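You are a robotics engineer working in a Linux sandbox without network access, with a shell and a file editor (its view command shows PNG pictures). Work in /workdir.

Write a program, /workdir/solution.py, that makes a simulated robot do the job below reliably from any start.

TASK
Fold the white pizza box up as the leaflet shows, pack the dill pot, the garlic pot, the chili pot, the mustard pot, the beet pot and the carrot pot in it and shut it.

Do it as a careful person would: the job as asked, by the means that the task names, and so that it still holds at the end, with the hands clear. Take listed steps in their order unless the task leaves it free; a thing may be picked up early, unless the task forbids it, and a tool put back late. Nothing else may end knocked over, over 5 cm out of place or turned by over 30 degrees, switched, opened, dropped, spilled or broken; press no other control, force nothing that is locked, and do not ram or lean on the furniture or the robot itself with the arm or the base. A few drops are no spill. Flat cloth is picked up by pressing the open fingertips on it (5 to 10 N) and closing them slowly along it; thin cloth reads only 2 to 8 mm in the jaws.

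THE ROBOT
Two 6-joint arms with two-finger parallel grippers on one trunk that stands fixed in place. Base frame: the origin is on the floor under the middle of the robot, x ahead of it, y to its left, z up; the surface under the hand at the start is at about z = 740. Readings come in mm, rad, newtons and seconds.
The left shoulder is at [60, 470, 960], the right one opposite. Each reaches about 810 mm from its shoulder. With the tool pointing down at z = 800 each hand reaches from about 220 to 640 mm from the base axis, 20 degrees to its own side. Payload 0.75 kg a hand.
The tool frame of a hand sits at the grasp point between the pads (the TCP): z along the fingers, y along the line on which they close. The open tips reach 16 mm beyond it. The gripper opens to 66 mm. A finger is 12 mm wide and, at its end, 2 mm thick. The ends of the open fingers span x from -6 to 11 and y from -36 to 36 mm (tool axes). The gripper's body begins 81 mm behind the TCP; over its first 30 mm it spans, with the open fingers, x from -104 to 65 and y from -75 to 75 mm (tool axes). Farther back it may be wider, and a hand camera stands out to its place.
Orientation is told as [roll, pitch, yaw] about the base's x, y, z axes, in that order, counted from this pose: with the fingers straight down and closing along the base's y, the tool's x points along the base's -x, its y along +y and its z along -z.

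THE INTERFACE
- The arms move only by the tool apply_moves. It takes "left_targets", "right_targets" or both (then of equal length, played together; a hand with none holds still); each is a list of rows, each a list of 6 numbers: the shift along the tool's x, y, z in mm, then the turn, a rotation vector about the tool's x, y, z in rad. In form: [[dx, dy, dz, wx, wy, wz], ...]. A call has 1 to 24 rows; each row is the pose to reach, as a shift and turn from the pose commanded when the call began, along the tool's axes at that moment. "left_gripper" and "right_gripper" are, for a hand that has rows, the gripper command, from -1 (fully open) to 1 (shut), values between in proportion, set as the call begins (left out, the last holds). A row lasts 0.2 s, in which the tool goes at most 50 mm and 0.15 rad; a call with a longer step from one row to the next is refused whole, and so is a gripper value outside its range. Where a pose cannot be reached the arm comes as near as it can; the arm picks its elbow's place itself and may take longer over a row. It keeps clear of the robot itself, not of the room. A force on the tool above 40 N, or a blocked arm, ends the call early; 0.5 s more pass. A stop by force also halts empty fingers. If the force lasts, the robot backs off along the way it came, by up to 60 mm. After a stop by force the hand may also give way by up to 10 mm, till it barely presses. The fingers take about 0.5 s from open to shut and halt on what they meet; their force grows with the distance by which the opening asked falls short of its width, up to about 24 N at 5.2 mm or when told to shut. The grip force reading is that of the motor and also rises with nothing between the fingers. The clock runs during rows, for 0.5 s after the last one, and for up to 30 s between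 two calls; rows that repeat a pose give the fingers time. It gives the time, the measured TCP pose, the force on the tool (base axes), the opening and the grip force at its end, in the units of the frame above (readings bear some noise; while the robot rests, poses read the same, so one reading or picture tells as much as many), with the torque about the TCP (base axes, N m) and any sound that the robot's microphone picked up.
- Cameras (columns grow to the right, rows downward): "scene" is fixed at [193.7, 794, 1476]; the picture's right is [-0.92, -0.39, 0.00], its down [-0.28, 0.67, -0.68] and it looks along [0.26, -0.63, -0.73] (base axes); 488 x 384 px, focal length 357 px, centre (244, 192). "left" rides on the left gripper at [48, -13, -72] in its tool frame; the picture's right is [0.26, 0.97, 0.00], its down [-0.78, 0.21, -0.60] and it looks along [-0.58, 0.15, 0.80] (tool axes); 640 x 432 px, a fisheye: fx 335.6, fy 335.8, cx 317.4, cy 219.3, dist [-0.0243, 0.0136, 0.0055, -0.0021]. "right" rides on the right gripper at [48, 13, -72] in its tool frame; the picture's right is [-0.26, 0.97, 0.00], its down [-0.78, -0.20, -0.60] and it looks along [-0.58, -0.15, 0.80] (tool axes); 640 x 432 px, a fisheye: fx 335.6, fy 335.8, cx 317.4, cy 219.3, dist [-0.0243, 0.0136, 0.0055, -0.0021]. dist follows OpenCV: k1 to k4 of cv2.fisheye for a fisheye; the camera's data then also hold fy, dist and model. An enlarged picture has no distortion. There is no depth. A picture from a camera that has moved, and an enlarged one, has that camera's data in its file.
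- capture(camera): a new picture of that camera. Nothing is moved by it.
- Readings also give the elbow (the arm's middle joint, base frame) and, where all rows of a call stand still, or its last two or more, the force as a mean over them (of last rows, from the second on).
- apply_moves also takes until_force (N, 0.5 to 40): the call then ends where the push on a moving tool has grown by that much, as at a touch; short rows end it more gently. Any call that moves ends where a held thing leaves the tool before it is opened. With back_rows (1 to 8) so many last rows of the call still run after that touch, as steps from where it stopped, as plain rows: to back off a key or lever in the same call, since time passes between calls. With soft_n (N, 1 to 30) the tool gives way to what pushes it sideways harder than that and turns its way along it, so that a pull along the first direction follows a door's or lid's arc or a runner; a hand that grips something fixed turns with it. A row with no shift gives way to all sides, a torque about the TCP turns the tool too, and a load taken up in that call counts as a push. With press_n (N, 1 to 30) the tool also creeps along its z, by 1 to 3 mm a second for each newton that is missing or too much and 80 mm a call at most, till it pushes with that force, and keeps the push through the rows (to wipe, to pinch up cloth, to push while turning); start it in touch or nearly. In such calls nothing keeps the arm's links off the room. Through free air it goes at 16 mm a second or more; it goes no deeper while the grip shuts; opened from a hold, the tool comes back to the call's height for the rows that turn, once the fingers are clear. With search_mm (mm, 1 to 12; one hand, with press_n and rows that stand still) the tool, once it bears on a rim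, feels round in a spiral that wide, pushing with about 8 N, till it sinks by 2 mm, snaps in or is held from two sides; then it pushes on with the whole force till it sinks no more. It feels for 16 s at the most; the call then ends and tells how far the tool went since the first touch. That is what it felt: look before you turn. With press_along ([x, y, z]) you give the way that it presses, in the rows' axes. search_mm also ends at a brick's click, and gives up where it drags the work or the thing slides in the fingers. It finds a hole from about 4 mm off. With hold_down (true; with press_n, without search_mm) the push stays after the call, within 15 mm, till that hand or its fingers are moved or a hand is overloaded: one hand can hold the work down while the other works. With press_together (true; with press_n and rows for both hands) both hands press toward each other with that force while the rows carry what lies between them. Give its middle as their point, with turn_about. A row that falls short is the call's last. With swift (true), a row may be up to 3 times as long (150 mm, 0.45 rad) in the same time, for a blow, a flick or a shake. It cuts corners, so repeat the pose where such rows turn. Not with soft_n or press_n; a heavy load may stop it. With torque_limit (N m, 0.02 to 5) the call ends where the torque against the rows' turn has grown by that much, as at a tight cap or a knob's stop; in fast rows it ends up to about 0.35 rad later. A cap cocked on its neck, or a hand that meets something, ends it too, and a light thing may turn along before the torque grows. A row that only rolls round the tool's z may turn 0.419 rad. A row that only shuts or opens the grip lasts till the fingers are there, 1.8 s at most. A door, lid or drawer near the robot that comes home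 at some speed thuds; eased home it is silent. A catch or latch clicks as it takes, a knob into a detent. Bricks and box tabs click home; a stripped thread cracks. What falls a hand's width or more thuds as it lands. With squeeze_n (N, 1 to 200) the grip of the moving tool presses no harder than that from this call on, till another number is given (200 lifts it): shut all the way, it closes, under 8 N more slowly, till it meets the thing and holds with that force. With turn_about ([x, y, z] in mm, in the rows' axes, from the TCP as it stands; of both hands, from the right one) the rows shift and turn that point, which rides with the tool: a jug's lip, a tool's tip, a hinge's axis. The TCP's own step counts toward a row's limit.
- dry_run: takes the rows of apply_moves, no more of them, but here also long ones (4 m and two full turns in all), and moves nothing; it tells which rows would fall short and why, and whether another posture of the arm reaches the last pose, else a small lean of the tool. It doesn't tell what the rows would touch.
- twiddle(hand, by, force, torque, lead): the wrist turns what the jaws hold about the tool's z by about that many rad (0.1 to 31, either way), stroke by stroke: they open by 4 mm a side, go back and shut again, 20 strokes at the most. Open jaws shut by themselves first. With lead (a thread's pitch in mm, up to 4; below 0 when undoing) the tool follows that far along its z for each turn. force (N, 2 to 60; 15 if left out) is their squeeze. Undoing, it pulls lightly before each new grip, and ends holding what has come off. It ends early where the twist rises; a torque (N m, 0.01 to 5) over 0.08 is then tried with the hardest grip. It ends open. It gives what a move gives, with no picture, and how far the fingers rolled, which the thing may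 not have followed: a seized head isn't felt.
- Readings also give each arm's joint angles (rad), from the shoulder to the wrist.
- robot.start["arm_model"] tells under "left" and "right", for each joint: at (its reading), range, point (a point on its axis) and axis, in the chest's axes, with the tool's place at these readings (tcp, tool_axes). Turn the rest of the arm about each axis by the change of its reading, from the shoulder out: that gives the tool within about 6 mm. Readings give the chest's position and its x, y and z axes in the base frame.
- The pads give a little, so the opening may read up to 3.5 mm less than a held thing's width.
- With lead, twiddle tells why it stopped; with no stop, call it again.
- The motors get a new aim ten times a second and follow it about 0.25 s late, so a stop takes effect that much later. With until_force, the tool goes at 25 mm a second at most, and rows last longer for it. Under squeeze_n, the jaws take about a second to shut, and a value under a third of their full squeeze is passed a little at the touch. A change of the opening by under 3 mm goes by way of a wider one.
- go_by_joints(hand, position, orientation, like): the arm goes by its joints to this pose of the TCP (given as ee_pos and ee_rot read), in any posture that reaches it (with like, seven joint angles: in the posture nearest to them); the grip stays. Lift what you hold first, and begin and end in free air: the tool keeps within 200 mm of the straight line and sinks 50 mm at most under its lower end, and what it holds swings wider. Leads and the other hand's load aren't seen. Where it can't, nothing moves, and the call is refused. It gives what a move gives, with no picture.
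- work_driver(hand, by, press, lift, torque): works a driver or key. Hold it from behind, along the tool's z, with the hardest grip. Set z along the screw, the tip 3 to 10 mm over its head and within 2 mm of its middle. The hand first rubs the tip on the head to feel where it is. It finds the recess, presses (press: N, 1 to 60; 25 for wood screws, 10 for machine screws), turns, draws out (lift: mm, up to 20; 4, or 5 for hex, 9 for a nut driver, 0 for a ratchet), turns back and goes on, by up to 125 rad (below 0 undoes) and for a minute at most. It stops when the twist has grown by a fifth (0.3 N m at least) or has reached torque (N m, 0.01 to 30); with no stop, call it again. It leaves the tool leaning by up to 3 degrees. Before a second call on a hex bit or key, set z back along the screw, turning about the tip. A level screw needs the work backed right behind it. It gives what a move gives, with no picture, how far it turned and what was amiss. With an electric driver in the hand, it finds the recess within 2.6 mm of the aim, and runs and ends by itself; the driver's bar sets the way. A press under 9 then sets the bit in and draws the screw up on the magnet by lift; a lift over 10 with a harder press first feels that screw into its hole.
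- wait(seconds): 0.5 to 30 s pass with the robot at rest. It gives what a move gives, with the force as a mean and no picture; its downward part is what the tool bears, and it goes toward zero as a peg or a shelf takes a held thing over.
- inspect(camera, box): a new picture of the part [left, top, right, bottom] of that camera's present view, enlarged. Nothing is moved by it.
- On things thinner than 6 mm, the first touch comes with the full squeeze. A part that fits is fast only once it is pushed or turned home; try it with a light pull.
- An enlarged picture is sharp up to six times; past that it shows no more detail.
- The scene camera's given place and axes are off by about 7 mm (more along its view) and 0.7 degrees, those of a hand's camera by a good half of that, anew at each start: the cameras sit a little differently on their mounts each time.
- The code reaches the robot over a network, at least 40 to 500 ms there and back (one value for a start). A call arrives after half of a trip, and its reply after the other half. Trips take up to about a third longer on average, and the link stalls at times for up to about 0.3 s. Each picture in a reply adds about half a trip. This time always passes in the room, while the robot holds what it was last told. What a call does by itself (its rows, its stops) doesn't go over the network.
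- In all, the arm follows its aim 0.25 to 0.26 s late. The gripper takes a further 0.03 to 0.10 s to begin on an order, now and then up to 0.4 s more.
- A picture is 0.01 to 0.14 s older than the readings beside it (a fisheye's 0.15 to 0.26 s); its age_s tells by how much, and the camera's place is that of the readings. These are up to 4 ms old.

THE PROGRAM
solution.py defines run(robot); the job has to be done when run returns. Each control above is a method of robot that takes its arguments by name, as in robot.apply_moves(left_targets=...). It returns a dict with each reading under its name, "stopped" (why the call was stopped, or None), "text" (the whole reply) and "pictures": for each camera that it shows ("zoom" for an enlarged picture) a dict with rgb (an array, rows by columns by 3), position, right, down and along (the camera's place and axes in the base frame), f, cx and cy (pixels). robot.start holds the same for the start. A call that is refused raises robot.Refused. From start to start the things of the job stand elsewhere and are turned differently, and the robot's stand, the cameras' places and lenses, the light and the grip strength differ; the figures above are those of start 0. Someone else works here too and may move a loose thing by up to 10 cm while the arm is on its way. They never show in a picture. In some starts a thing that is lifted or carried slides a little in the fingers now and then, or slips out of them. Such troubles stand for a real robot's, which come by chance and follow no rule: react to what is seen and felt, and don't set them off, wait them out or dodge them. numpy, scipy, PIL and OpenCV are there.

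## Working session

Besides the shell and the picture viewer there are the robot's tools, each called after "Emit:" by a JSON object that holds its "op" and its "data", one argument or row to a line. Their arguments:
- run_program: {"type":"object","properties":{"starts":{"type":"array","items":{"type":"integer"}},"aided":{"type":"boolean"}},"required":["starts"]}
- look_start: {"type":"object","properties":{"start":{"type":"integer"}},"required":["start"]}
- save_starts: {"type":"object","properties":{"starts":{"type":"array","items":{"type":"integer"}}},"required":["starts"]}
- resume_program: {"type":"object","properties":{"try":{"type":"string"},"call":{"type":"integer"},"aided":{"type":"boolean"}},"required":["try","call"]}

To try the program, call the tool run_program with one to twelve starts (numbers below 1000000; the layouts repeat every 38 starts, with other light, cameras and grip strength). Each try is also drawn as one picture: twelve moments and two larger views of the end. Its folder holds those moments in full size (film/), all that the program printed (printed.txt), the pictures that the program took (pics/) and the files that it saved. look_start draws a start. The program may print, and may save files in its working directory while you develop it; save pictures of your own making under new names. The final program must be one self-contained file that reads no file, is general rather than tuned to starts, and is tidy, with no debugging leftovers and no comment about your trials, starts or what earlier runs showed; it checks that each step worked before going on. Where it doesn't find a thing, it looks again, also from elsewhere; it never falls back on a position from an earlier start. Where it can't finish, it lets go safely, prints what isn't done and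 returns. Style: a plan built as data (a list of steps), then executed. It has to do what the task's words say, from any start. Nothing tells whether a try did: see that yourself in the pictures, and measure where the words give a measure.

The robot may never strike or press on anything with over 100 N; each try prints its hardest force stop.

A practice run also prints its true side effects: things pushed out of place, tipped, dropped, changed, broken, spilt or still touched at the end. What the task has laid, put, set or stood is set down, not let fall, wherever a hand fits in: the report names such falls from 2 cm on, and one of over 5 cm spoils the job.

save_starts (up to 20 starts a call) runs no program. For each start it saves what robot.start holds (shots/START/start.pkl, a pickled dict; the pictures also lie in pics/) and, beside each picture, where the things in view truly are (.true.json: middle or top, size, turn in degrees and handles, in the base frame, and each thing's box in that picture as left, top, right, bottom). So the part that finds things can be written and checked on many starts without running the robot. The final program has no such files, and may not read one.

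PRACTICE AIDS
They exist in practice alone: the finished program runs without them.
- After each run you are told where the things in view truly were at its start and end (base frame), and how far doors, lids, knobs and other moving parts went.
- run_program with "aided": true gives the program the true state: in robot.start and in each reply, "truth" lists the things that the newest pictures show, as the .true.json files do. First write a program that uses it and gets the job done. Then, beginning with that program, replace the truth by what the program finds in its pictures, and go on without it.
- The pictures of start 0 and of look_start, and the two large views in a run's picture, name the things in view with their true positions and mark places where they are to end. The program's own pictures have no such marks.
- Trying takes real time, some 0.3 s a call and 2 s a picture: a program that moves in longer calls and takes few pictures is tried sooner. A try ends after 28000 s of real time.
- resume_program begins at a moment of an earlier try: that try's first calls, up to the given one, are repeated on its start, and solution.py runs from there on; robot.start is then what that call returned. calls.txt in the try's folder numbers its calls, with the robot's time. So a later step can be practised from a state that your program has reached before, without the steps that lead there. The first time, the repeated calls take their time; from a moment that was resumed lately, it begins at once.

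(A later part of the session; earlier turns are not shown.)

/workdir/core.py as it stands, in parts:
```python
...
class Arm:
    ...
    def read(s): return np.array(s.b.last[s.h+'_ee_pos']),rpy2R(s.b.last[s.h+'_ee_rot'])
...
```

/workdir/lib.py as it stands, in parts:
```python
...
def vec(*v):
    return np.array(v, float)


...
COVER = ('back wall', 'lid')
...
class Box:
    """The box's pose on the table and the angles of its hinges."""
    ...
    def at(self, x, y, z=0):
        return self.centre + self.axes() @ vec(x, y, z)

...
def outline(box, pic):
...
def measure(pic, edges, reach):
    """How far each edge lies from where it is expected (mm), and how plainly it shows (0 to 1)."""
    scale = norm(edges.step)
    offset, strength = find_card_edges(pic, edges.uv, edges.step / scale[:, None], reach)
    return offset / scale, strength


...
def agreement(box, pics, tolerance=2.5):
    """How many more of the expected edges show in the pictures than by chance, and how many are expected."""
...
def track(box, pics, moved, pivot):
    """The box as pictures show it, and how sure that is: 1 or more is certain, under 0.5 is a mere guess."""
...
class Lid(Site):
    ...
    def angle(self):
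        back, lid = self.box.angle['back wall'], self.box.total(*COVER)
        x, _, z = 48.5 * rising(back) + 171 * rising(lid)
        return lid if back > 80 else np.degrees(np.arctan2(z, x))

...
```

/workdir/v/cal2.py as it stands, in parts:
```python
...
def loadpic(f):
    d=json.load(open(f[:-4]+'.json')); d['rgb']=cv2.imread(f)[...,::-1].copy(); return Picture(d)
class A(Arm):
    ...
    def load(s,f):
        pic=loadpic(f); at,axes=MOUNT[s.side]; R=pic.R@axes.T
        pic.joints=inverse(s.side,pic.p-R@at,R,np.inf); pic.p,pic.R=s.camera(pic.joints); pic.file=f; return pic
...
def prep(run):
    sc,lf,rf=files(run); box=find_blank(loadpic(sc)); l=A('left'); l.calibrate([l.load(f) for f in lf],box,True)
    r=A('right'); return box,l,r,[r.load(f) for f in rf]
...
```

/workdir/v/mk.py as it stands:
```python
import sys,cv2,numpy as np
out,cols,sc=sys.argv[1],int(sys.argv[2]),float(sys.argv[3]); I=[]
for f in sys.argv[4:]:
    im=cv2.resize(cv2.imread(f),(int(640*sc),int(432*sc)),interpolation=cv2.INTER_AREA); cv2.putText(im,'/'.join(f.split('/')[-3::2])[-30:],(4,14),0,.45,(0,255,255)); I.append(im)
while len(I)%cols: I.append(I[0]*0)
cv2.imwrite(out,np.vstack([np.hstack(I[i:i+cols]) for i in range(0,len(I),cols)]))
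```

```bash
cd /workdir; ls runs/071_start117/pics | grep png | tail -50 | tr '\n' ' '; echo; ls runs/071_start110/pics | grep png | tail -70 | tr '\n' ' '; echo; ls runs/071_start117/pics | tail -4; cat v/samp.py | head -60; cat v/pots2.py
```

```text
1814_left.png 1819_left.png 1822_left.png 1825_left.png 1830_left.png 1834_left.png 200_left.png 213_left.png 217_left.png 243_left.png 246_left.png 270_left.png 295_left.png 318_left.png 344_left.png 375_left.png 388_left.png 391_left.png 419_left.png 422_left.png 451_left.png 482_left.png 506_left.png 516_left.png 519_left.png 549_left.png 577_left.png 604_left.png 616_left.png 619_left.png 644_left.png 671_left.png 700_left.png 703_left.png 732_left.png 759_left.png 785_left.png 796_left.png 799_left.png 823_left.png 850_left.png 881_left.png 891_left.png 894_left.png 921_left.png 924_left.png 949_left.png 976_left.png 988_left.png 991_left.png 
1789_left.png 1792_left.png 1795_left.png 1801_left.png 1807_right.png 1811_right.png 1814_right.png 1819_left.png 1822_left.png 1825_left.png 1831_left.png 1836_right.png 1840_right.png 1843_right.png 1848_left.png 1851_left.png 1854_left.png 1860_left.png 1865_right.png 1869_right.png 1872_right.png 1877_left.png 1880_left.png 1884_left.png 1899_left.png 1903_left.png 1945_left.png 1949_left.png 202_left.png 206_left.png 231_left.png 258_left.png 289_left.png 304_left.png 307_left.png 337_left.png 350_left.png 353_left.png 383_left.png 413_left.png 440_left.png 443_left.png 473_left.png 501_left.png 514_left.png 517_left.png 547_left.png 575_left.png 600_left.png 603_left.png 633_left.png 661_left.png 690_left.png 701_left.png 704_left.png 723_left.png 749_left.png 776_left.png 805_left.png 821_left.png 824_left.png 850_left.png 854_left.png 880_left.png 902_left.png 925_left.png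 941_left.png 944_left.png 962_left.png 965_left.png 
988_left.json
988_left.png
991_left.json
991_left.png
import sys,pickle,json,os,re,functools,numpy as np,cv2
sys.path.insert(0,'/workdir')
from PIL import Image
import lib
def load(run):
    out=[]
    with open(f'/workdir/runs/{run}/samples.pkl','rb') as f:
        while True:
            try: out.append(pickle.load(f))
            except EOFError: break
    return out
@functools.cache
def names(run):
    calls={int(m.group(1)) for l in open(f'/workdir/runs/{run}/log.txt') for m in [re.match(r'(\d+) [a-z_<]',l)] if m}
    fs=sorted((f[:-4] for f in os.listdir(f'/workdir/runs/{run}/pics') if f.endswith('png') and not f.startswith('000')),key=lambda f:int(f.split('_')[0]))
    caps=[n for n in range(1,max(calls)+3) if n not in calls]
    return dict(zip(caps,fs))
def pic(run,rec,k=0):
    n,side,p,R=rec
    f=f'/workdir/runs/{run}/pics/'+(names(run)[n] if n else '000_'+('scene','left','right')[k])
    d=json.load(open(f+'.json')); d['rgb']=np.array(Image.open(f+'.png').convert('RGB'))
    P=lib.Picture(d)
    if n: assert np.linalg.norm(P.p-p)<60,(f,P.p,p); P.p,P.R=p,R
    P.file=f; return P
def mk(t): return lib.Box(t[0].copy(),t[1],t[2])
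def draw(P,box,img=None,col=(0,255,0),k=1):
    img=cv2.resize(P.rgb,None,fx=k,fy=k,interpolation=cv2.INTER_CUBIC) if img is None else img
    for n,(R,p) in box.frames().items():
        c=np.array(lib.PANELS[n].corners); c=np.c_[c,np.full(len(c),1.5)]@R.T+p
        pts=np.concatenate([np.linspace(a,b,8) for a,b in zip(c,np.roll(c,-1,0))])
        cv2.polylines(img,[((P.project(pts)+.5)*k*8-4).astype('i4')],True,col,1,cv2.LINE_AA,3)
    return img
def sheet(ims,cols,out,scale=1):
    ims=[cv2.resize(i,None,fx=scale,fy=scale,interpolation=cv2.INTER_AREA) if scale!=1 else i for i in ims]
    while len(ims)%cols: ims.append(np.zeros_like(ims[0]))
    Image.fromarray(np.vstack([np.hstack(ims[i:i+cols]) for i in range(0,len(ims),cols)])).save(out)
def label(img,t):
    cv2.putText(img,str(t),(4,20),0,.65,(0,0,0),4); cv2.putText(img,str(t),(4,20),0,.65,(255,255,0),1); return img
def show(r,k=0,truth=False):
    s=load(r['run'])[r['i']]; P=pic(r['run'],s['pics'][k]); b=mk(r['truth'] if truth else r['got']); e=lib.outline(b,P); off,st=lib.measure(P,e,5); st=st/(1+(off/1.5)**4)
    img=P.rgb.copy()
    for uv,q in zip(e.uv,st): cv2.circle(img,(uv*8).astype(int),11,(int(255*(1-q)),int(255*q),0),-1,cv2.LINE_AA,3)
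    return label(img,f"{r['run']}:{r['i']}")
import sys; sys.path.insert(0,'/workdir/v')
from cal2 import *
for a in sys.argv[1:]:
    run,name=a.split(':'); name+=' pot'
    box,l,r,V=prep(run); r.calibrate(V,box,False)
    F=sorted(glob.glob(f'/workdir/runs/{run}/pics/*.png'),key=lambda f:int(f.split('/')[-1].split('_')[0])); out=[]
    for f in F[14:]:
        n=int(f.split('/')[-1].split('_')[0])
        if 250<n<1200: continue
        pic=(l if 'left' in f else r).load(f); P=find_pots(pic,box)
        if name in P: out.append(f"{n}{f.split('_')[-1][0]}({P[name][0]:.0f},{P[name][1]:.0f})z{pic.p[2]-740:.0f}")
    print(a,' '.join(out),flush=True)
```

```bash
cd /workdir; cat v/cal2.py; ls runs/071_start117/pics | grep png | sort -n | tail -42 | tr '\n' ' '; python v/mk.py /tmp/m.png 3 0.8 $(ls runs/071_start117/pics/*.png | sort -t/ -k4 -n | tail -32 | head -9); python v/mk.py /tmp/m2.png 3 0.8 runs/071_start110/pics/{1819,1822,1825,1877,1880,1884}_left.png
```

```text
import sys,json,glob,time; sys.path.insert(0,'/workdir')
from lib import *
import lib as L
np.set_printoptions(precision=1,suppress=True,linewidth=200)
def loadpic(f):
    d=json.load(open(f[:-4]+'.json')); d['rgb']=cv2.imread(f)[...,::-1].copy(); return Picture(d)
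class A(Arm):
    def __init__(s,side): s.side=side; s.offsets=np.zeros(6); s.mount=MOUNT[side]
    def load(s,f):
        pic=loadpic(f); at,axes=MOUNT[s.side]; R=pic.R@axes.T
        pic.joints=inverse(s.side,pic.p-R@at,R,np.inf); pic.p,pic.R=s.camera(pic.joints); pic.file=f; return pic
def files(run):
    F=sorted(glob.glob(f'/workdir/runs/{run}/pics/*.png'),key=lambda f:int(f.split('/')[-1].split('_')[0]))
    F=[f for f in F if not f.split('/')[-1].startswith('000')]
    k=next(i for i,f in enumerate(F) if 'right' in f)
    r=[]
    for f in F[k:k+5]:
        if 'right' not in f: break
        r.append(f)
    return F[0],[f for f in F[1:k-1] if 'left' in f][-5:],r
def prep(run):
    sc,lf,rf=files(run); box=find_blank(loadpic(sc)); l=A('left'); l.calibrate([l.load(f) for f in lf],box,True)
    r=A('right'); return box,l,r,[r.load(f) for f in rf]
if __name__=='__main__':
    box,l,r,V=prep(sys.argv[1]); print(box.centre,box.yaw,np.degrees(l.offsets))
    I=[]
    for pic in V:
        s=search_pose(box,[pic],60,10.8,6); print(pic.file[-13:],(s.centre-box.centre),s.yaw-box.yaw,bool(fit_flat(pic,box)),pic.p)
        im=np.ascontiguousarray(pic.rgb[...,::-1]).astype('u1')
        for b,c in ((box,(0,0,255)),(s,(0,255,0))):
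            for u in outline(b,pic).uv: cv2.circle(im,tuple(np.int32(u)),1,c,-1)
        I.append(im)
    I.append(I[0]*0); cv2.imwrite('/tmp/b.png',cv2.resize(np.vstack([np.hstack(I[:3]),np.hstack(I[3:6])]),None,fx=.75,fy=.75,interpolation=cv2.INTER_AREA))
1604_right.png 1623_left.png 1636_left.png 1641_right.png 1659_left.png 1674_left.png 1678_right.png 1697_left.png 1710_left.png 1713_left.png 1716_left.png 1720_left.png 1724_left.png 1727_left.png 1730_left.png 1733_left.png 1737_left.png 1742_left.png 1745_left.png 1748_left.png 1752_left.png 1756_left.png 1761_left.png 1765_left.png 1768_left.png 1772_left.png 1776_left.png 1781_left.png 1784_left.png 1787_left.png 1791_left.png 1795_left.png 1800_left.png 1803_left.png 1806_left.png 1810_left.png 1814_left.png 1819_left.png 1822_left.png 1825_left.png 1830_left.png 1834_left.png 
```

View /tmp/m.png

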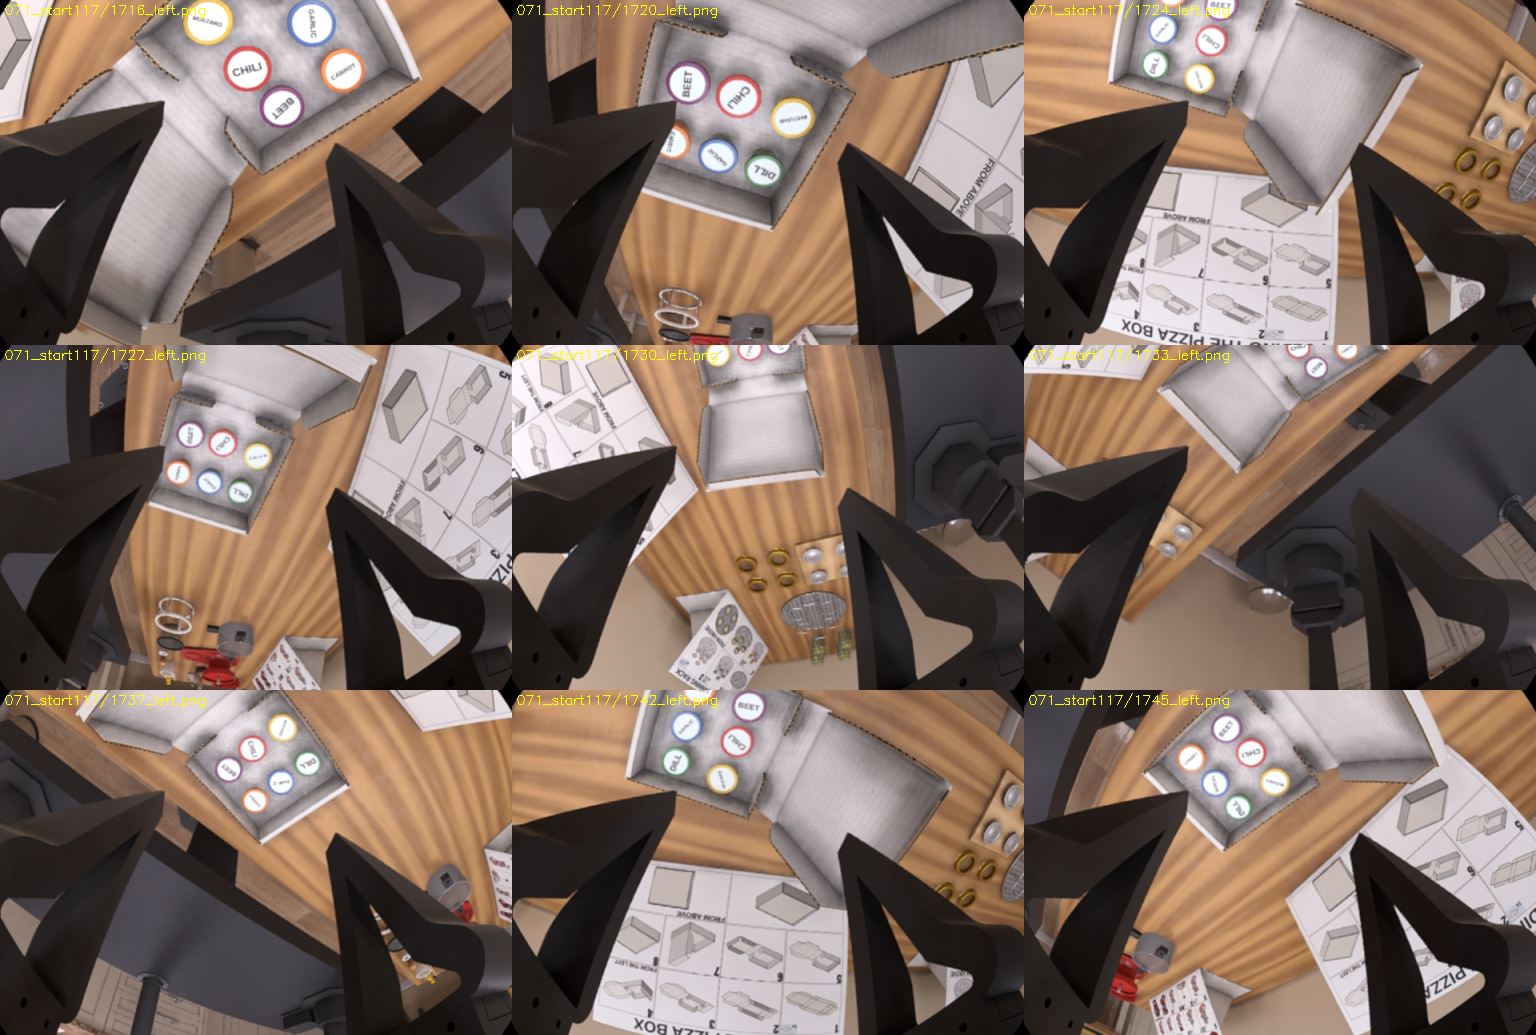

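View /tmp/m2.png

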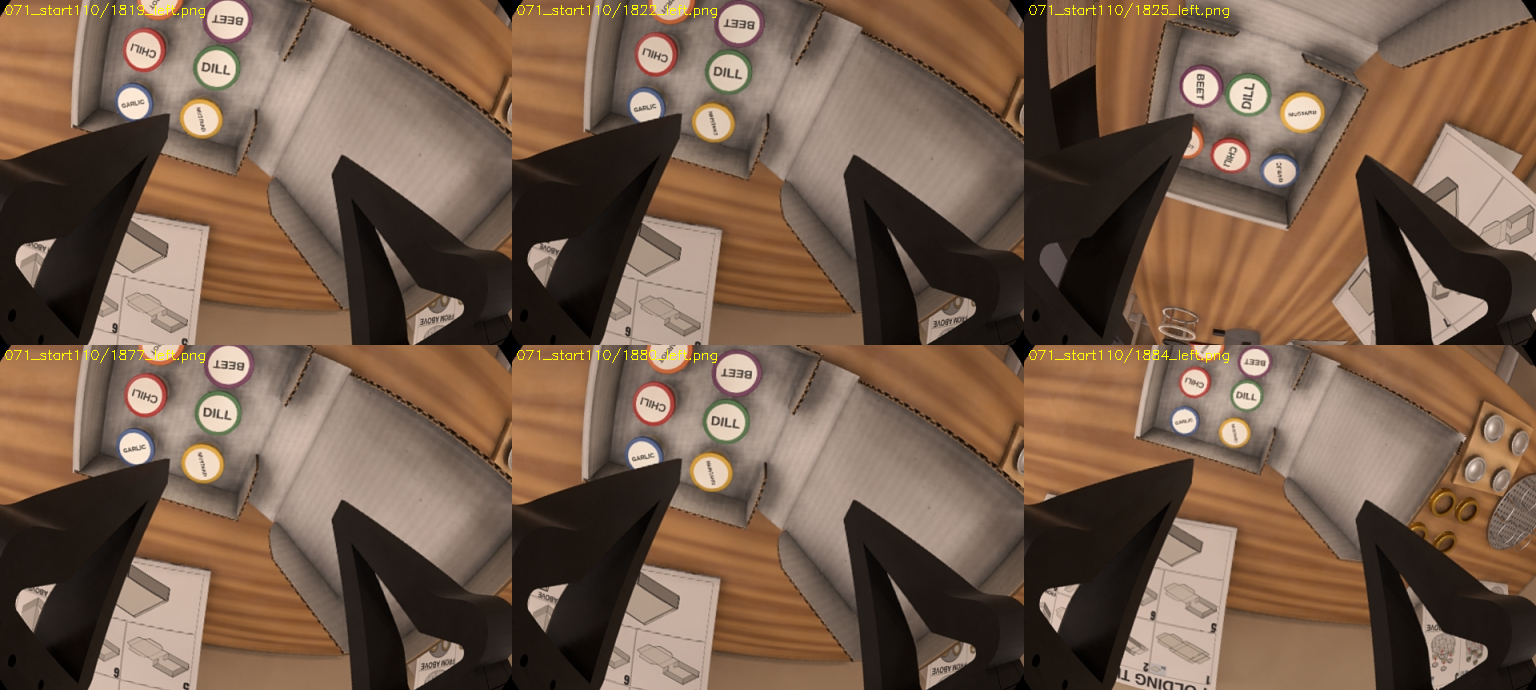

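```bash
cd /workdir; cat > v/t117.py <<'EOF'
import sys; sys.path.insert(0,'/workdir/v')
from cal2 import *
import pickle,os
run='071_start117'
box,l,r,V=prep(run); print(box.centre,box.yaw,np.degrees(l.offsets),l.mount[0])
ang={'front wall':90,'wall top':82,'inner wall':98,'back wall':43.3,'lid':15.3,'lid flap':73,'left side':89,'right side':89,'left front ear':90,'right front ear':90,'left back ear':90,'right back ear':90,'left lid wing':92.8,'right lid wing':89}
T=Box(vec(388,143,box.centre[2]),-9,ang)
P=lambda n:l.load(f'/workdir/runs/{run}/pics/{n}_left.png')
def sh(b): return f"{b.centre[:2]} {b.yaw:.1f} "+' '.join('%s=%.0f'%(''.join(w[0] for w in k.split()),v) for k,v in b.angle.items())
if __name__=='__main__':
  for grp in ([1724,1727,1730,1733,1737],[1742,1745,1748,1752,1756]):
    pics=[]
    for n in grp:
        pics.append(P(n)); g,s=track(T,pics,COVER,T.at(0,110)); print(n,'%.2f'%s,sh(g),np.array(agreement(g,pics)),np.array([agreement(g,[p]) for p in pics]).ravel())
  I=[]
  for pic in [P(n) for n in (1713,1716,1720,1724,1727,1730)]:
    g,s=track(T,[pic],COVER,T.at(0,110)); print(pic.file[-13:],'%.2f'%s,sh(g),np.array(agreement(g,[pic])))
    im=np.ascontiguousarray(pic.rgb[...,::-1]).astype('u1'); e=outline(g,pic); off,st=measure(pic,e,5); st=st/(1+(off/2.5)**4)
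    for u,q in zip(e.uv,st): cv2.circle(im,tuple(np.int32(u)),1,(0,int(255*q),int(255*(1-q))),-1)
    I.append(im)
  cv2.imwrite('/tmp/b.png',np.vstack([np.hstack(I[:3]),np.hstack(I[3:6])]))
EOF
python v/t117.py; ls runs/071_start117/pics | grep left.png | sort -n | sed 's/_left.png//' | tr '\n' ' '
```

```text
[394.3 244.7 738.8] -15.639488487197045 [ 0.2  0.1  0.2 -3.6 -1.2 -3. ] [ 48.1 -10.1 -71.3]
1724 0.74 [396. 151.] -7.5 fw=89 wt=82 iw=98 bw=44 l=13 lf=73 ls=89 lfe=90 lbe=90 llw=92 rs=88 rfe=90 rbe=90 rlw=88 [ 28.  212.1] [ 28.  212.1]
1727 0.59 [395.9 150.8] -7.5 fw=89 wt=82 iw=98 bw=45 l=12 lf=73 ls=87 lfe=90 lbe=89 llw=92 rs=89 rfe=90 rbe=90 rlw=89 [ 38.7 397. ] [ 29.3 213.6   9.5 183.4]
1730 0.41 [396.2 150.8] -7.5 fw=89 wt=82 iw=98 bw=44 l=14 lf=73 ls=87 lfe=90 lbe=89 llw=93 rs=89 rfe=90 rbe=90 rlw=87 [ 36.9 563.7] [ 24.1 196.9   5.9 183.8   7.  183.1]
1733 0.46 [396.9 150.9] -7.5 fw=89 wt=82 iw=98 bw=43 l=15 lf=73 ls=89 lfe=90 lbe=89 llw=92 rs=90 rfe=90 rbe=90 rlw=88 [ 54.2 752.5] [ 24.5 215.1   2.  182.9  10.5 182.1  17.1 172.5]
1737 0.41 [397.8 150.8] -7.2 fw=91 wt=82 iw=98 bw=43 l=15 lf=73 ls=86 lfe=90 lbe=88 llw=91 rs=92 rfe=90 rbe=90 rlw=89 [ 63.  974.9] [ 22.3 217.8   6.4 183.3   7.1 179.9  14.1 174.4  13.1 219.5]
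1742 0.56 [395.8 150.9] -7.4 fw=89 wt=82 iw=98 bw=45 l=12 lf=73 ls=89 lfe=90 lbe=90 llw=93 rs=88 rfe=90 rbe=90 rlw=88 [ 19.1 188. ] [ 19.1 188. ]
1745 0.60 [395.7 150.9] -7.4 fw=89 wt=82 iw=98 bw=45 l=13 lf=72 ls=88 lfe=90 lbe=90 llw=93 rs=89 rfe=90 rbe=90 rlw=89 [ 35.5 356.9] [ 19.9 182.2  15.6 174.7]
1748 0.54 [396.3 151. ] -7.5 fw=89 wt=82 iw=98 bw=44 l=13 lf=73 ls=88 lfe=90 lbe=90 llw=93 rs=89 rfe=90 rbe=90 rlw=88 [ 49.5 575.1] [ 19.9 184.9  15.8 175.5  13.8 214.7]
1752 0.42 [396.1 151. ] -7.5 fw=90 wt=82 iw=98 bw=44 l=14 lf=73 ls=88 lfe=90 lbe=90 llw=93 rs=90 rfe=90 rbe=90 rlw=88 [ 48.8 743.5] [ 25.7 204.1  15.9 175.1   9.4 212.7  -2.2 151.6]
1756 0.43 [396.2 151.5] -7.6 fw=89 wt=82 iw=98 bw=43 l=15 lf=73 ls=89 lfe=90 lbe=91 llw=93 rs=90 rfe=90 rbe=91 rlw=89 [ 59.8 878.2] [ 16.6 186.6  14.8 175.1  14.3 212.3  -5.5 150.8  19.7 153.5]
1713_left.png 1.33 [395.6 151.3] -7.2 fw=89 wt=82 iw=98 bw=45 l=13 lf=73 ls=89 lfe=90 lbe=90 llw=93 rs=88 rfe=90 rbe=91 rlw=90 [ 39.4 157. ]
1716_left.png 1.41 [396.2 152. ] -7.4 fw=89 wt=82 iw=98 bw=45 l=14 lf=73 ls=89 lfe=90 lbe=90 llw=93 rs=89 rfe=90 rbe=90 rlw=90 [ 42.  146.4]
1720_left.png 1.05 [395.2 151.2] -7.3 fw=90 wt=82 iw=98 bw=44 l=15 lf=73 ls=89 lfe=90 lbe=89 llw=93 rs=89 rfe=90 rbe=89 rlw=89 [ 27.4 134.9]
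1724_left.png 0.74 [396. 151.] -7.5 fw=89 wt=82 iw=98 bw=44 l=13 lf=73 ls=89 lfe=90 lbe=90 llw=92 rs=88 rfe=90 rbe=90 rlw=88 [ 28.  212.1]
1727_left.png 0.30 [394.9 151.5] -7.3 fw=89 wt=82 iw=98 bw=46 l=12 lf=71 ls=89 lfe=90 lbe=90 llw=93 rs=89 rfe=90 rbe=90 rlw=88 [ 10.1 182.4]
1730_left.png 0.39 [398.1 151.1] -7.3 fw=90 wt=82 iw=98 bw=46 l=12 lf=73 ls=89 lfe=90 lbe=90 llw=92 rs=89 rfe=90 rbe=90 rlw=89 [ 13.  182.6]
000 005 008 012 017 021 028 085 112 139 168 200 213 217 243 246 270 295 318 344 375 388 391 419 422 451 482 506 516 519 549 577 604 616 619 644 671 700 703 732 759 785 796 799 823 850 881 891 894 921 924 949 976 988 991 1010 1013 1068 1071 1082 1085 1109 1135 1154 1183 1199 1202 1229 1233 1255 1276 1303 1333 1360 1364 1390 1414 1443 1446 1456 1459 1486 1503 1521 1540 1544 1561 1584 1600 1623 1636 1659 1674 1697 1710 1713 1716 1720 1724 1727 1730 1733 1737 1742 1745 1748 1752 1756 1761 1765 1768 1772 1776 1781 1784 1787 1791 1795 1800 1803 1806 1810 1814 1819 1822 1825 1830 1834 
```

View /tmp/b.png

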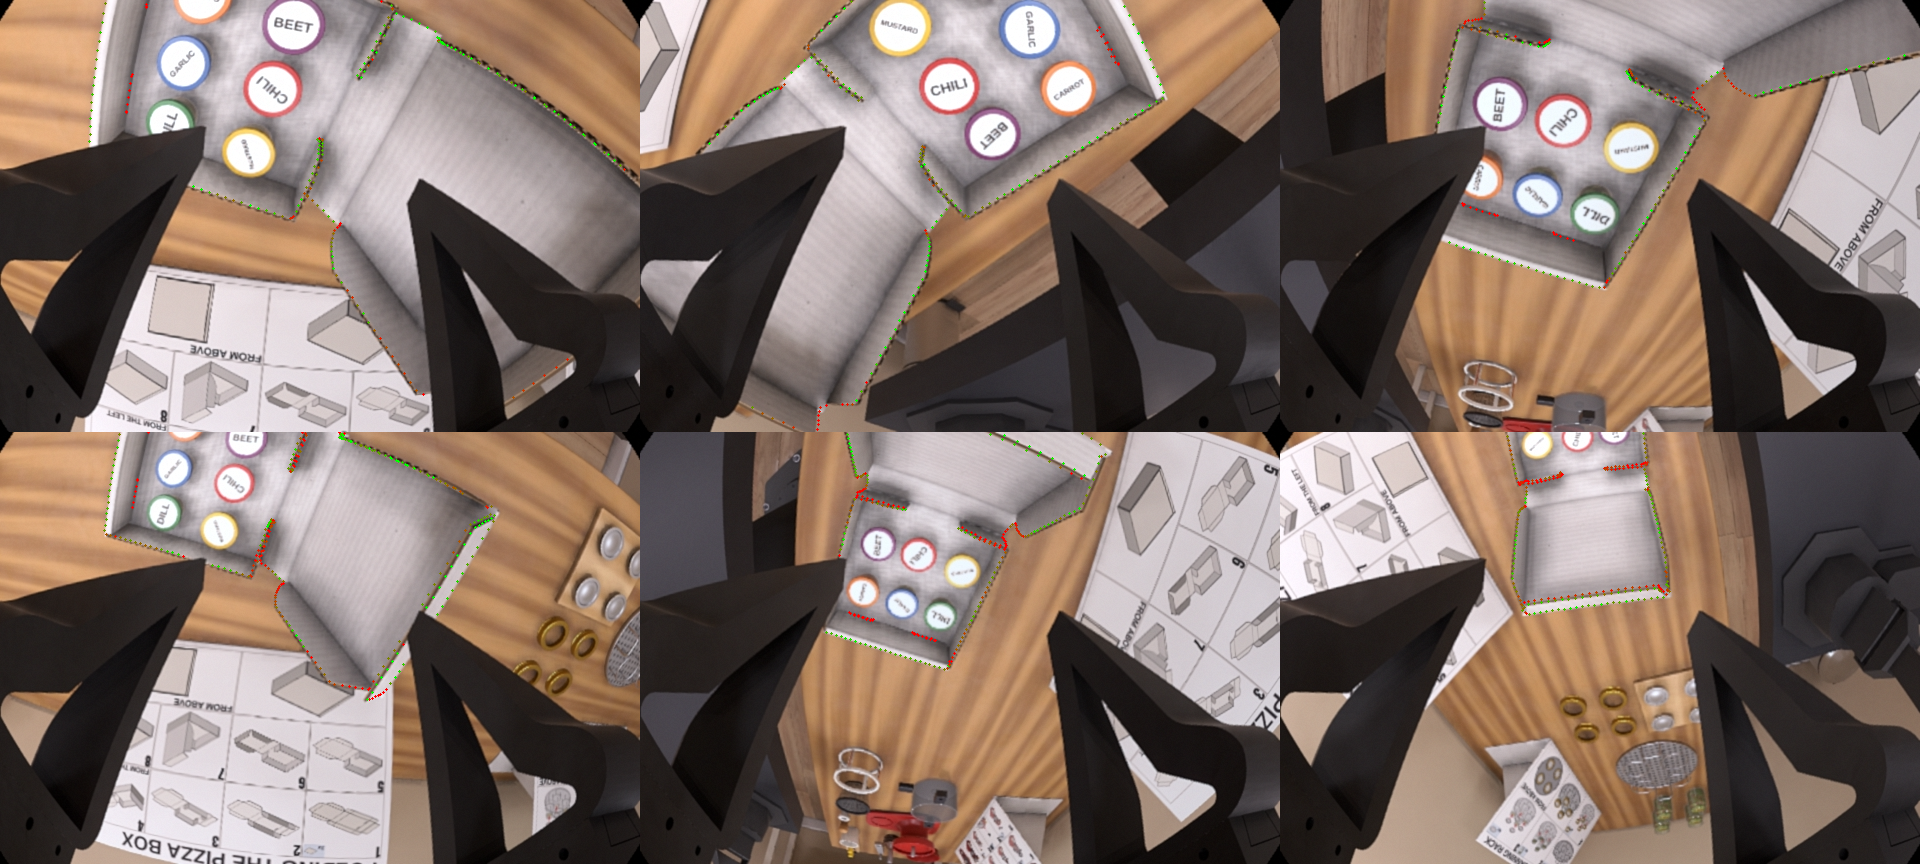

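```bash
cd /workdir; ls -t v | head -30; nproc; ls runs/070_start99; grep -l "samples\|samp import" v/*.py; sed -n 1,200p dbg.py | grep -n -A14 "samples"
```

```text
t117.py
potdata2.py
potdata.py
early2.py
early.py
pots2.py
cal3.py
cal2.py
mk.py
ev2.py
blur.py
a.png
s85.py
roll.py
things.pkl
map.py
things.py
ev.py
sum.sh
evp.py
rep.py
samp.py
wing.png
chk5.py
chk4.py
rolls.py
seg.sh
chk3.py
m1.txt
m0.txt
2
calls.txt
film
film.png
log.txt
pics
printed.txt
samples.pkl
solution.py
v/ev.py
v/ev2.py
v/evp.py
v/map.py
v/rep.py
v/s85.py
v/samp.py
v/things.py
68:    with open('samples.pkl','ab') as f: pickle.dump(dict(kind=kind,pics=[(getattr(p,'n',0),getattr(p,'side',''),p.p,p.R) for p in pics],**k),f)
69-st_=lambda b:(b.centre.copy(),b.yaw,dict(b.angle))
70-_cal=Arm.calibrate
71-def _c(s,views,box,mv):
72-    _cal(s,views,box,mv); LOG('cal',s.side,len(views),np.degrees(s.offsets),box.centre,'%.1f'%box.yaw)
73-    if mv and 'box' in D.T: c,y=tpose(); D.off=(box.centre-rot_z(box.yaw-y)@c,box.yaw-y); LOG('truth',c,y)
74-Arm.calibrate=_c
75-_fb,_tr,_fp,_fr=find_blank,track,find_pots,free_run
76-def find_blank(pic):
77-    b=_fb(pic); t=truebox() if 'box' in D.T else None; LOG('blank',b and (b.centre,b.yaw),t and (t.centre,t.yaw)); return b
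78-def track(box,pics,moved,pivot):
79-    t=truebox() if 'box' in D.T else None; prior=st_(box); t0=time.process_time(); g,sure=_tr(box,pics,moved,pivot); at=box.local(pivot)
80-    dump('track',pics,prior=prior,moved=tuple(moved),pivot=pivot,truth=t and st_(t),got=st_(g),ok=sure,step=D.step)
81-    ok=sure>=1-.12*(len(pics)-1)
82-    LOG(f'{D.n} TRACK',len(pics),'%.2f'%sure,'ok' if ok else 'no',','.join(map(AB,moved)),g.centre[:2],'%.1f'%g.yaw,angs(g),'' if not t else f"ERR {(t.local(g.at(*at))-at)[:2]} {g.yaw-t.yaw:.1f} "+' '.join(f'{AB(n)}{g.angle[n]-t.angle[n]:+.0f}' for n in HINGES if abs(g.angle[n]-t.angle[n])>3.5),'%.1fs'%(time.process_time()-t0))
```

```bash
cd /workdir; cat > /tmp/blur.py <<'EOF'
import sys,glob,cv2,numpy as np
def var(rgb):
    rgb = rgb.astype('f4')
    fine, coarse = (np.hypot(*np.gradient(cv2.GaussianBlur(rgb.mean(2), (0, 0), s))) for s in (.7, 2.5))
    crest = (coarse > np.percentile(coarse, 98)) & (fine >= .93 * cv2.dilate(fine, np.ones((3, 3))))
    return 5.76 / max(float(np.median(fine[crest] / coarse[crest])) ** 2 - 1, 1) - .82
for d in sorted(glob.glob('runs/06[0-5]_*')+glob.glob('runs/07*')):
    F=sorted(glob.glob(d+'/pics/*left.png'))[::10]
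    v=[var(cv2.imread(f)) for f in F]; print(d[5:],'%.2f'%np.median(v),end='; ')
EOF
python /tmp/blur.py
```

```text
060_start43 nan; 060_start45 nan; 060_start46 nan; 060_start50 nan; 060_start51 nan; 060_start53 nan; 060_start58 nan; 060_start59 nan; 060_start66 nan; 060_start69 nan; 060_start72 nan; 060_start75 nan; 061_start38 nan; 061_start39 nan; 061_start40 nan; 061_start41 nan; 061_start44 nan; 061_start45 nan; 061_start49 nan; 061_start53 nan; 061_start54 nan; 061_start69 nan; 061_start72 nan; 061_start75 nan; 062_start76 nan; 062_start77 nan; 062_start78 nan; 062_start79 nan; 062_start80 nan; 062_start81 nan; 062_start82 nan; 062_start83 nan; 062_start84 nan; 062_start85 nan; 062_start86 nan; 062_start87 nan; 063_start85 1.25; 063_start88 0.31; 063_start89 0.95; 063_start90 0.60; 063_start91 0.56; 063_start92 0.46; 063_start93 0.17; 063_start94 0.60; 063_start95 0.13; 063_start96 0.13; 063_start97 0.54; 063_start98 0.20; 065_start100 0.29; 065_start101 0.36; 065_start102 0.35; 065_start103 0.41; 065_start104 0.84; 065_start105 0.08; 065_start106 0.47; 065_start107 0.40; 065_start108 0.18; 065_start109 0.05; 065_start97 0.50; 065_start99 0.26; 070_start1003 0.11; 070_start1008 0.70; 070_start1025 0.37; 070_start1027 0.26; 070_start1036 0.49; 070_start104 0.74; 070_start1056 0.64; 070_start1068 0.46; 070_start1069 0.32; 070_start1071 0.62; 070_start1079 0.70; 070_start99 0.27; 071_start110 0.18; 071_start111 0.33; 071_start112 0.17; 071_start113 0.19; 071_start114 0.36; 071_start115 0.41; 071_start116 0.22; 071_start117 0.50; 071_start118 0.18; 071_start119 0.39; 071_start120 0.19; 071_start121 1.01; 
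numpy/_core/fromnumeric.py:3860: RuntimeWarning: Mean of empty slice.
  return _methods._mean(a, axis=axis, dtype=dtype,
numpy/_core/_methods.py:144: RuntimeWarning: invalid value encountered in scalar divide
  ret = ret.dtype.type(ret / rcount)
```

```bash
cd /workdir; cat v/ev.py; cat v/ev2.py; df -h . | tail -1; cat >> /tmp/blur.py <<'EOF'
EOF
python - <<'EOF'
import cv2,numpy as np,glob
exec(open('/tmp/blur.py').read().split('for d in')[0])
for n in (1713,1716,1720,1724,1727,1730,1733,1737): print(n,'%.2f'%var(cv2.imread(f'runs/071_start117/pics/{n}_left.png')),end='; ')
a=cv2.imread('runs/071_start117/pics/1724_left.png')[0:280,90:510]; b=cv2.imread('runs/071_start110/pics/1884_left.png')[0:280,130:550]
cv2.imwrite('/tmp/b.png',cv2.resize(np.hstack([a,b]),None,fx=2,fy=2,interpolation=cv2.INTER_NEAREST))
EOF
grep -h "TRACK" runs/070_*/log.txt runs/063_*/log.txt | grep "bw,l" | awk '{print $3,$4}' | sort -k2 -n | head -30 | tr '\n' ';'
```

```text
import os; os.environ['OMP_NUM_THREADS']='1'; os.environ['OPENBLAS_NUM_THREADS']='1'
import sys,time,glob; sys.path.insert(0,'/workdir/v')
from samp import *
from multiprocessing import Pool
cv2.setNumThreads(1)
pat=sys.argv[1]; filt=sys.argv[2] if len(sys.argv)>2 else ''; every=int(sys.argv[3]) if len(sys.argv)>3 else 1
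def one(run):
    out=[]
    for i,s in enumerate(load(run)):
        if s['kind']!='track' or not re.search(filt,s['step']) or i%every or not s['truth']: continue
        try: P=[pic(run,r) for r in s['pics']]
        except AssertionError: continue
        if s['step'].startswith('roll') and s['moved']==('front wall',): s['moved']=lib.FRONT
        t0=time.process_time(); b,sure=lib.track(mk(s['prior']),P,s['moved'],s['pivot']); ok=sure>=1-.12*(len(P)-1)
        out.append(dict(run=run,i=i,step=s['step'],moved=s['moved'],ok=ok,sure=sure,got=(b.centre,b.yaw,b.angle),truth=s['truth'],prior=s['prior'],info=lib.track.info,time=time.process_time()-t0,n=len(P),eye=P[0].p))
    return out
if __name__=='__main__':
    runs=sorted(os.path.basename(r) for p in pat.split(',') for r in glob.glob(f'/workdir/runs/{p}'))
    with Pool(2) as p: R=sum(p.map(one,runs,1),[])
    pickle.dump(R,open('/tmp/ev.pkl','wb'))
import os; os.environ['OMP_NUM_THREADS']='1'; os.environ['OPENBLAS_NUM_THREADS']='1'
import sys,time,glob; sys.path.insert(0,'/workdir/v')
from samp import *
from multiprocessing import Pool
cv2.setNumThreads(1); np.set_printoptions(precision=2,suppress=True,linewidth=200)
real=lib.sharpened
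def one(run):
    res=[]
    for mode in (0,1):
        lib.sharpened=real if mode else (lambda r:r.astype('f4'))
        out=[]; pots=[0,0,0,[]]
        for i,s in enumerate(load(run)):
            if s['kind']=='pots':
                try: P=pic(run,s['pics'][0])
                except AssertionError: continue
                g=lib.find_pots(P,mk(s['box']))
                for n,p in g.items():
                    if n in s['truth']:
                        e=np.linalg.norm((p-s['truth'][n])[:2]); pots[0 if e<8 else 1]+=1
                        if e<8: pots[3].append(e)
                    else: pots[2]+=1
            if s['kind']!='track' or not s['truth'] or len(s['pics'])>1: continue
            try: P=[pic(run,r) for r in s['pics']]
            except AssertionError: continue
            b,sure=lib.track(mk(s['prior']),P,s['moved'],s['pivot']); t=mk(s['truth']); at=t.local(s['pivot'])
            f,x=lib.agreement(b,P)
            out.append((sure,np.linalg.norm((t.local(b.at(*at))-at)[:2]),max([abs(b.angle[n]-t.angle[n]) for n in s['moved'] if n not in('wall top','inner wall','back wall')]+[0]),f/x+.35,'lid' in s['moved']))
        o=np.array(out); ok=o[:,0]>=1
        res.append(f"{run} {mode} ok {ok.sum()}/{len(o)} pos {np.percentile(o[ok,1],[50,90,100])} ang {np.percentile(o[ok,2],[50,90,100])} fit {np.percentile(o[:,3],[0,10,50])} lid {np.median(o[o[:,4]>0,0]):.2f} pots {pots[:3]} {np.mean(pots[3]+[0]):.2f}")
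    return '\n'.join(res)
if __name__=='__main__':
    with Pool(2) as p:
        for r in p.imap(one,sys.argv[1:]): print(r,flush=True)
/dev/vda        252G  4.5G   77G   6% /
1713 0.48; 1716 0.44; 1720 0.52; 1724 0.46; 1727 0.53; 1730 0.44; 1733 0.44; 1737 0.45; 1 0.55;2 0.60;3 0.80;2 0.83;2 0.85;3 0.87;1 0.88;1 0.97;1 0.98;2 0.99;1 1.03;1 1.05;1 1.07;1 1.11;1 1.16;1 1.22;3 1.26;1 1.28;1 1.33;1 1.33;1 1.33;1 1.35;1 1.35;1 1.36;1 1.36;1 1.36;1 1.36;1 1.36;1 1.36;1 1.37;
```

View /tmp/b.png

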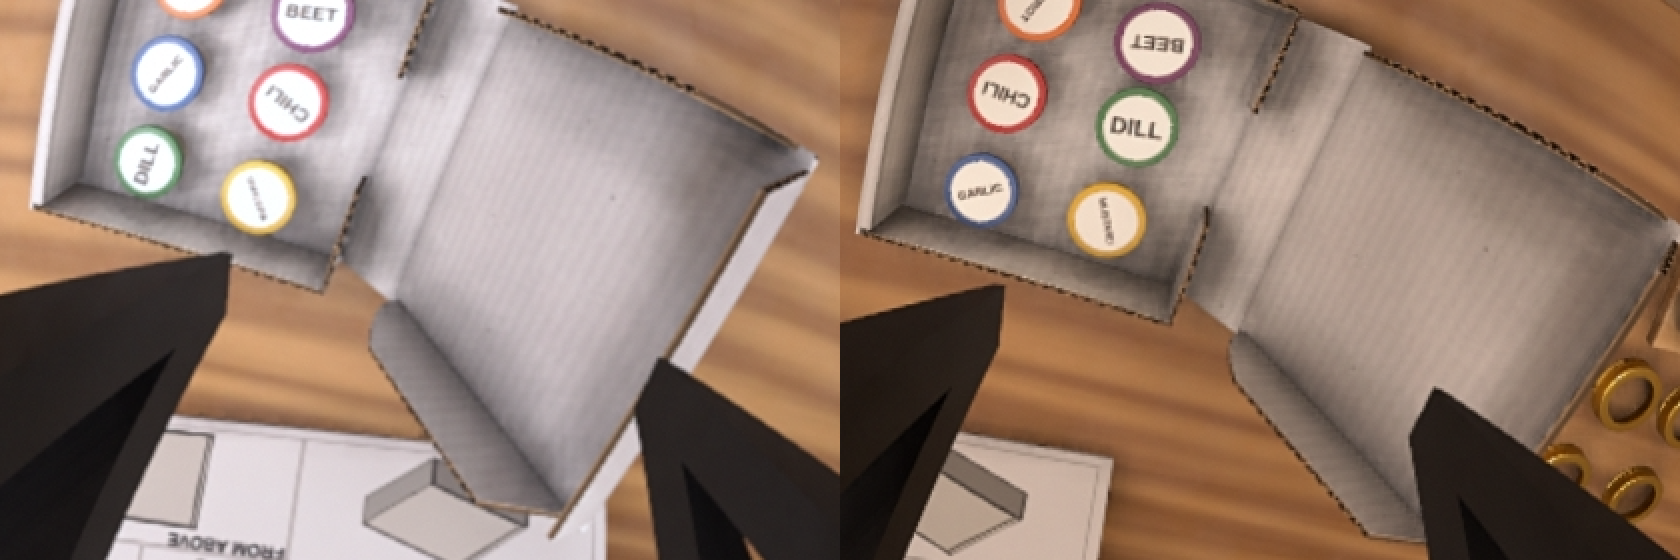

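```bash
cd /workdir; cat > v/t117b.py <<'EOF'
import sys; sys.path.insert(0,'/workdir/v')
from t117 import *
def recard(pic,k):
    soft=cv2.GaussianBlur(pic.rgb,(0,0),.7); red,blue,bright=soft[...,0],soft[...,2],soft.max(2)
    pale=(blue>.6*red)&(bright>90); white=np.percentile(blue[pale],80)
    pic.card=np.where(pic.dark,np.nan,0).astype('f4')+np.maximum(blue-k*red,0)/white
    w=(blue<.62*red)&(pic.dark==0); return np.median(blue[w]/red[w])
for n in (1713,1720,1724,1727,1730,1733,1737,1742):
    pic=P(n); out=[]
    for k in (.35,.4,.45,.5,.55):
        w=recard(pic,k); out.append(track(T,[pic],COVER,T.at(0,110))[1])
    print(n,'wood %.2f'%w,np.round(out,2).tolist())
for d in sorted(glob.glob('/workdir/runs/06[35]_*')+glob.glob('/workdir/runs/07*')):
    F=sorted(glob.glob(d+'/pics/*left.png'))[::15]; v=[recard(loadpic(f),.35) for f in F]
    print(d[14:],'%.2f(%.2f-%.2f)'%(np.median(v),min(v),max(v)),end='; ')
EOF
python v/t117b.py
```

```text
[394.3 244.7 738.8] -15.639488487197045 [ 0.2  0.1  0.2 -3.6 -1.2 -3. ] [ 48.1 -10.1 -71.3]
1713 wood 0.54 [1.33, 1.55, 1.72, 1.76, 1.83]
1720 wood 0.53 [1.05, 1.28, 1.48, 1.59, 1.76]
1724 wood 0.54 [0.74, 0.99, 1.3, 1.34, 1.51]
1727 wood 0.54 [0.3, 0.55, 0.86, 1.19, 1.35]
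1730 wood 0.53 [0.39, 0.71, 1.09, 1.23, 1.39]
1733 wood 0.52 [0.61, 0.93, 1.27, 1.38, 1.52]
1737 wood 0.54 [0.57, 0.84, 1.16, 1.3, 1.34]
1742 wood 0.54 [0.56, 0.83, 1.16, 1.56, 1.99]
063_start85 0.45(0.44-0.48); 063_start88 0.45(0.43-0.47); 063_start89 0.43(0.41-0.43); 063_start90 0.41(0.38-0.42); 063_start91 0.44(0.44-0.48); 063_start92 0.42(0.40-0.43); 063_start93 0.44(0.42-0.47); 063_start94 0.41(0.39-0.42); 063_start95 0.43(0.40-0.43); 063_start96 0.44(0.41-0.44); 063_start97 0.40(0.40-0.40); 063_start98 0.47(0.46-0.49); 065_start100 0.49(0.46-0.51); 065_start101 0.42(0.41-0.42); 065_start102 0.44(0.41-0.46); 065_start103 0.42(0.41-0.46); 065_start104 0.45(0.45-0.45); 065_start105 0.41(0.40-0.44); 065_start106 0.45(0.42-0.48); 065_start107 0.46(0.44-0.47); 065_start108 0.41(0.39-0.42); 065_start109 0.41(0.40-0.43); 065_start97 0.41(0.39-0.43); 065_start99 0.43(0.40-0.44); 070_start1003 0.37(0.36-0.39); 070_start1008 0.40(0.38-0.41); 070_start1025 0.38(0.37-0.40); 070_start1027 0.44(0.43-0.47); 070_start1036 0.39(0.38-0.40); 070_start104 0.42(0.42-0.49); 070_start1056 0.38(0.35-0.40); 070_start1068 0.43(0.40-0.44); 070_start1069 0.48(0.46-0.50); 070_start1071 0.43(0.41-0.45); 070_start1079 0.40(0.40-0.42); 070_start99 0.42(0.40-0.44); 071_start110 0.43(0.41-0.45); 071_start111 0.46(0.43-0.47); 071_start112 0.46(0.43-0.48); 071_start113 0.44(0.42-0.46); 071_start114 0.46(0.43-0.48); 071_start115 0.40(0.38-0.41); 071_start116 0.41(0.37-0.41); 071_start117 0.53(0.52-0.55); 071_start118 0.48(0.43-0.49); 071_start119 0.43(0.42-0.44); 071_start120 0.42(0.39-0.44); 071_start121 0.39(0.38-0.42); 
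```

```bash
cd /workdir; cat > /tmp/cast.py <<'EOF'
import glob,cv2,numpy as np
def est(f):
    soft=cv2.GaussianBlur(cv2.imread(f)[...,::-1].astype('f4'),(0,0),.7); red,blue=soft[...,0],soft[...,2]
    ratio=(blue/(red+1))[red>70]
    lo=np.percentile(ratio,3)
    return np.median(ratio[ratio<.62]),np.median(ratio[ratio<1.35*lo]),lo,np.percentile(ratio,90)
np.set_printoptions(precision=2,suppress=True,linewidth=200)
for cam in ('scene','left','right'):
    F=sorted(glob.glob(f'shots/*/pics/000_{cam}.png')); E=np.array([est(f) for f in F]); o=np.argsort(E[:,1])
    print(cam,len(F)); print(np.percentile(E,[0,5,50,95,100],axis=0).T, np.percentile(E[:,1]/E[:,0],[0,5,50,95,100]))
    print([(F[i].split('/')[1],round(float(E[i,1]),2)) for i in list(o[:3])+list(o[-7:])])
for d in ('071_start117','071_start110','070_start1056','070_start1069','070_start104'):
    F=sorted(glob.glob(f'runs/{d}/pics/*left.png')); E=np.array([est(f) for f in F]); print(d,np.percentile(E[:,:2],[0,5,50,95,100],axis=0).T.ravel())
    F=sorted(glob.glob(f'runs/{d}/pics/*right.png')); E=np.array([est(f) for f in F]); print(d,np.percentile(E[:,:2],[0,5,50,95,100],axis=0).T.ravel())
EOF
python /tmp/cast.py
```

```text
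scene 119
[[0.37 0.4  0.44 0.49 0.57]
 [0.36 0.38 0.41 0.46 0.48]
 [0.31 0.32 0.36 0.41 0.43]
 [0.74 0.76 0.82 0.91 0.92]] [0.7  0.85 0.95 0.99 0.99]
[('1070', 0.36), ('1066', 0.37), ('1067', 0.37), ('1046', 0.46), ('1069', 0.46), ('1026', 0.47), ('9', 0.48), ('22', 0.48), ('1016', 0.48), ('12', 0.48)]
left 119
[[0.36 0.39 0.44 0.49 0.51]
 [0.34 0.38 0.43 0.48 0.51]
 [0.3  0.34 0.38 0.43 0.45]
 [0.7  0.77 0.84 0.94 1.  ]] [0.94 0.96 0.99 0.99 1.  ]
[('1058', 0.34), ('1003', 0.36), ('1025', 0.37), ('1010', 0.48), ('12', 0.48), ('1046', 0.49), ('1069', 0.5), ('1033', 0.5), ('1016', 0.51), ('1029', 0.51)]
right 119
[[0.39 0.41 0.45 0.49 0.51]
 [0.15 0.17 0.37 0.45 0.49]
 [0.16 0.18 0.3  0.38 0.41]
 [0.71 0.76 0.81 0.92 0.95]] [0.36 0.39 0.87 0.97 0.98]
[('1037', 0.15), ('1001', 0.16), ('1032', 0.16), ('1072', 0.45), ('32', 0.45), ('1006', 0.47), ('22', 0.47), ('1016', 0.48), ('1069', 0.49), ('9', 0.49)]
071_start117 [0.49 0.5  0.53 0.55 0.55 0.49 0.5  0.53 0.55 0.56]
071_start117 [0.45 0.45 0.47 0.47 0.47 0.36 0.42 0.46 0.47 0.47]
071_start110 [0.4  0.41 0.43 0.45 0.46 0.27 0.4  0.42 0.45 0.45]
071_start110 [0.43 0.45 0.46 0.46 0.47 0.2  0.43 0.45 0.46 0.47]
070_start1056 [0.33 0.34 0.37 0.4  0.44 0.33 0.34 0.36 0.39 0.39]
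070_start1056 [0.41 0.41 0.42 0.44 0.46 0.32 0.38 0.42 0.42 0.42]
070_start1069 [0.44 0.45 0.47 0.5  0.5  0.44 0.44 0.47 0.5  0.5 ]
070_start1069 [0.45 0.46 0.48 0.5  0.5  0.44 0.46 0.47 0.49 0.5 ]
070_start104 [0.4  0.4  0.43 0.47 0.52 0.39 0.4  0.42 0.45 0.46]
070_start104 [0.41 0.42 0.44 0.45 0.46 0.41 0.41 0.43 0.44 0.44]
```

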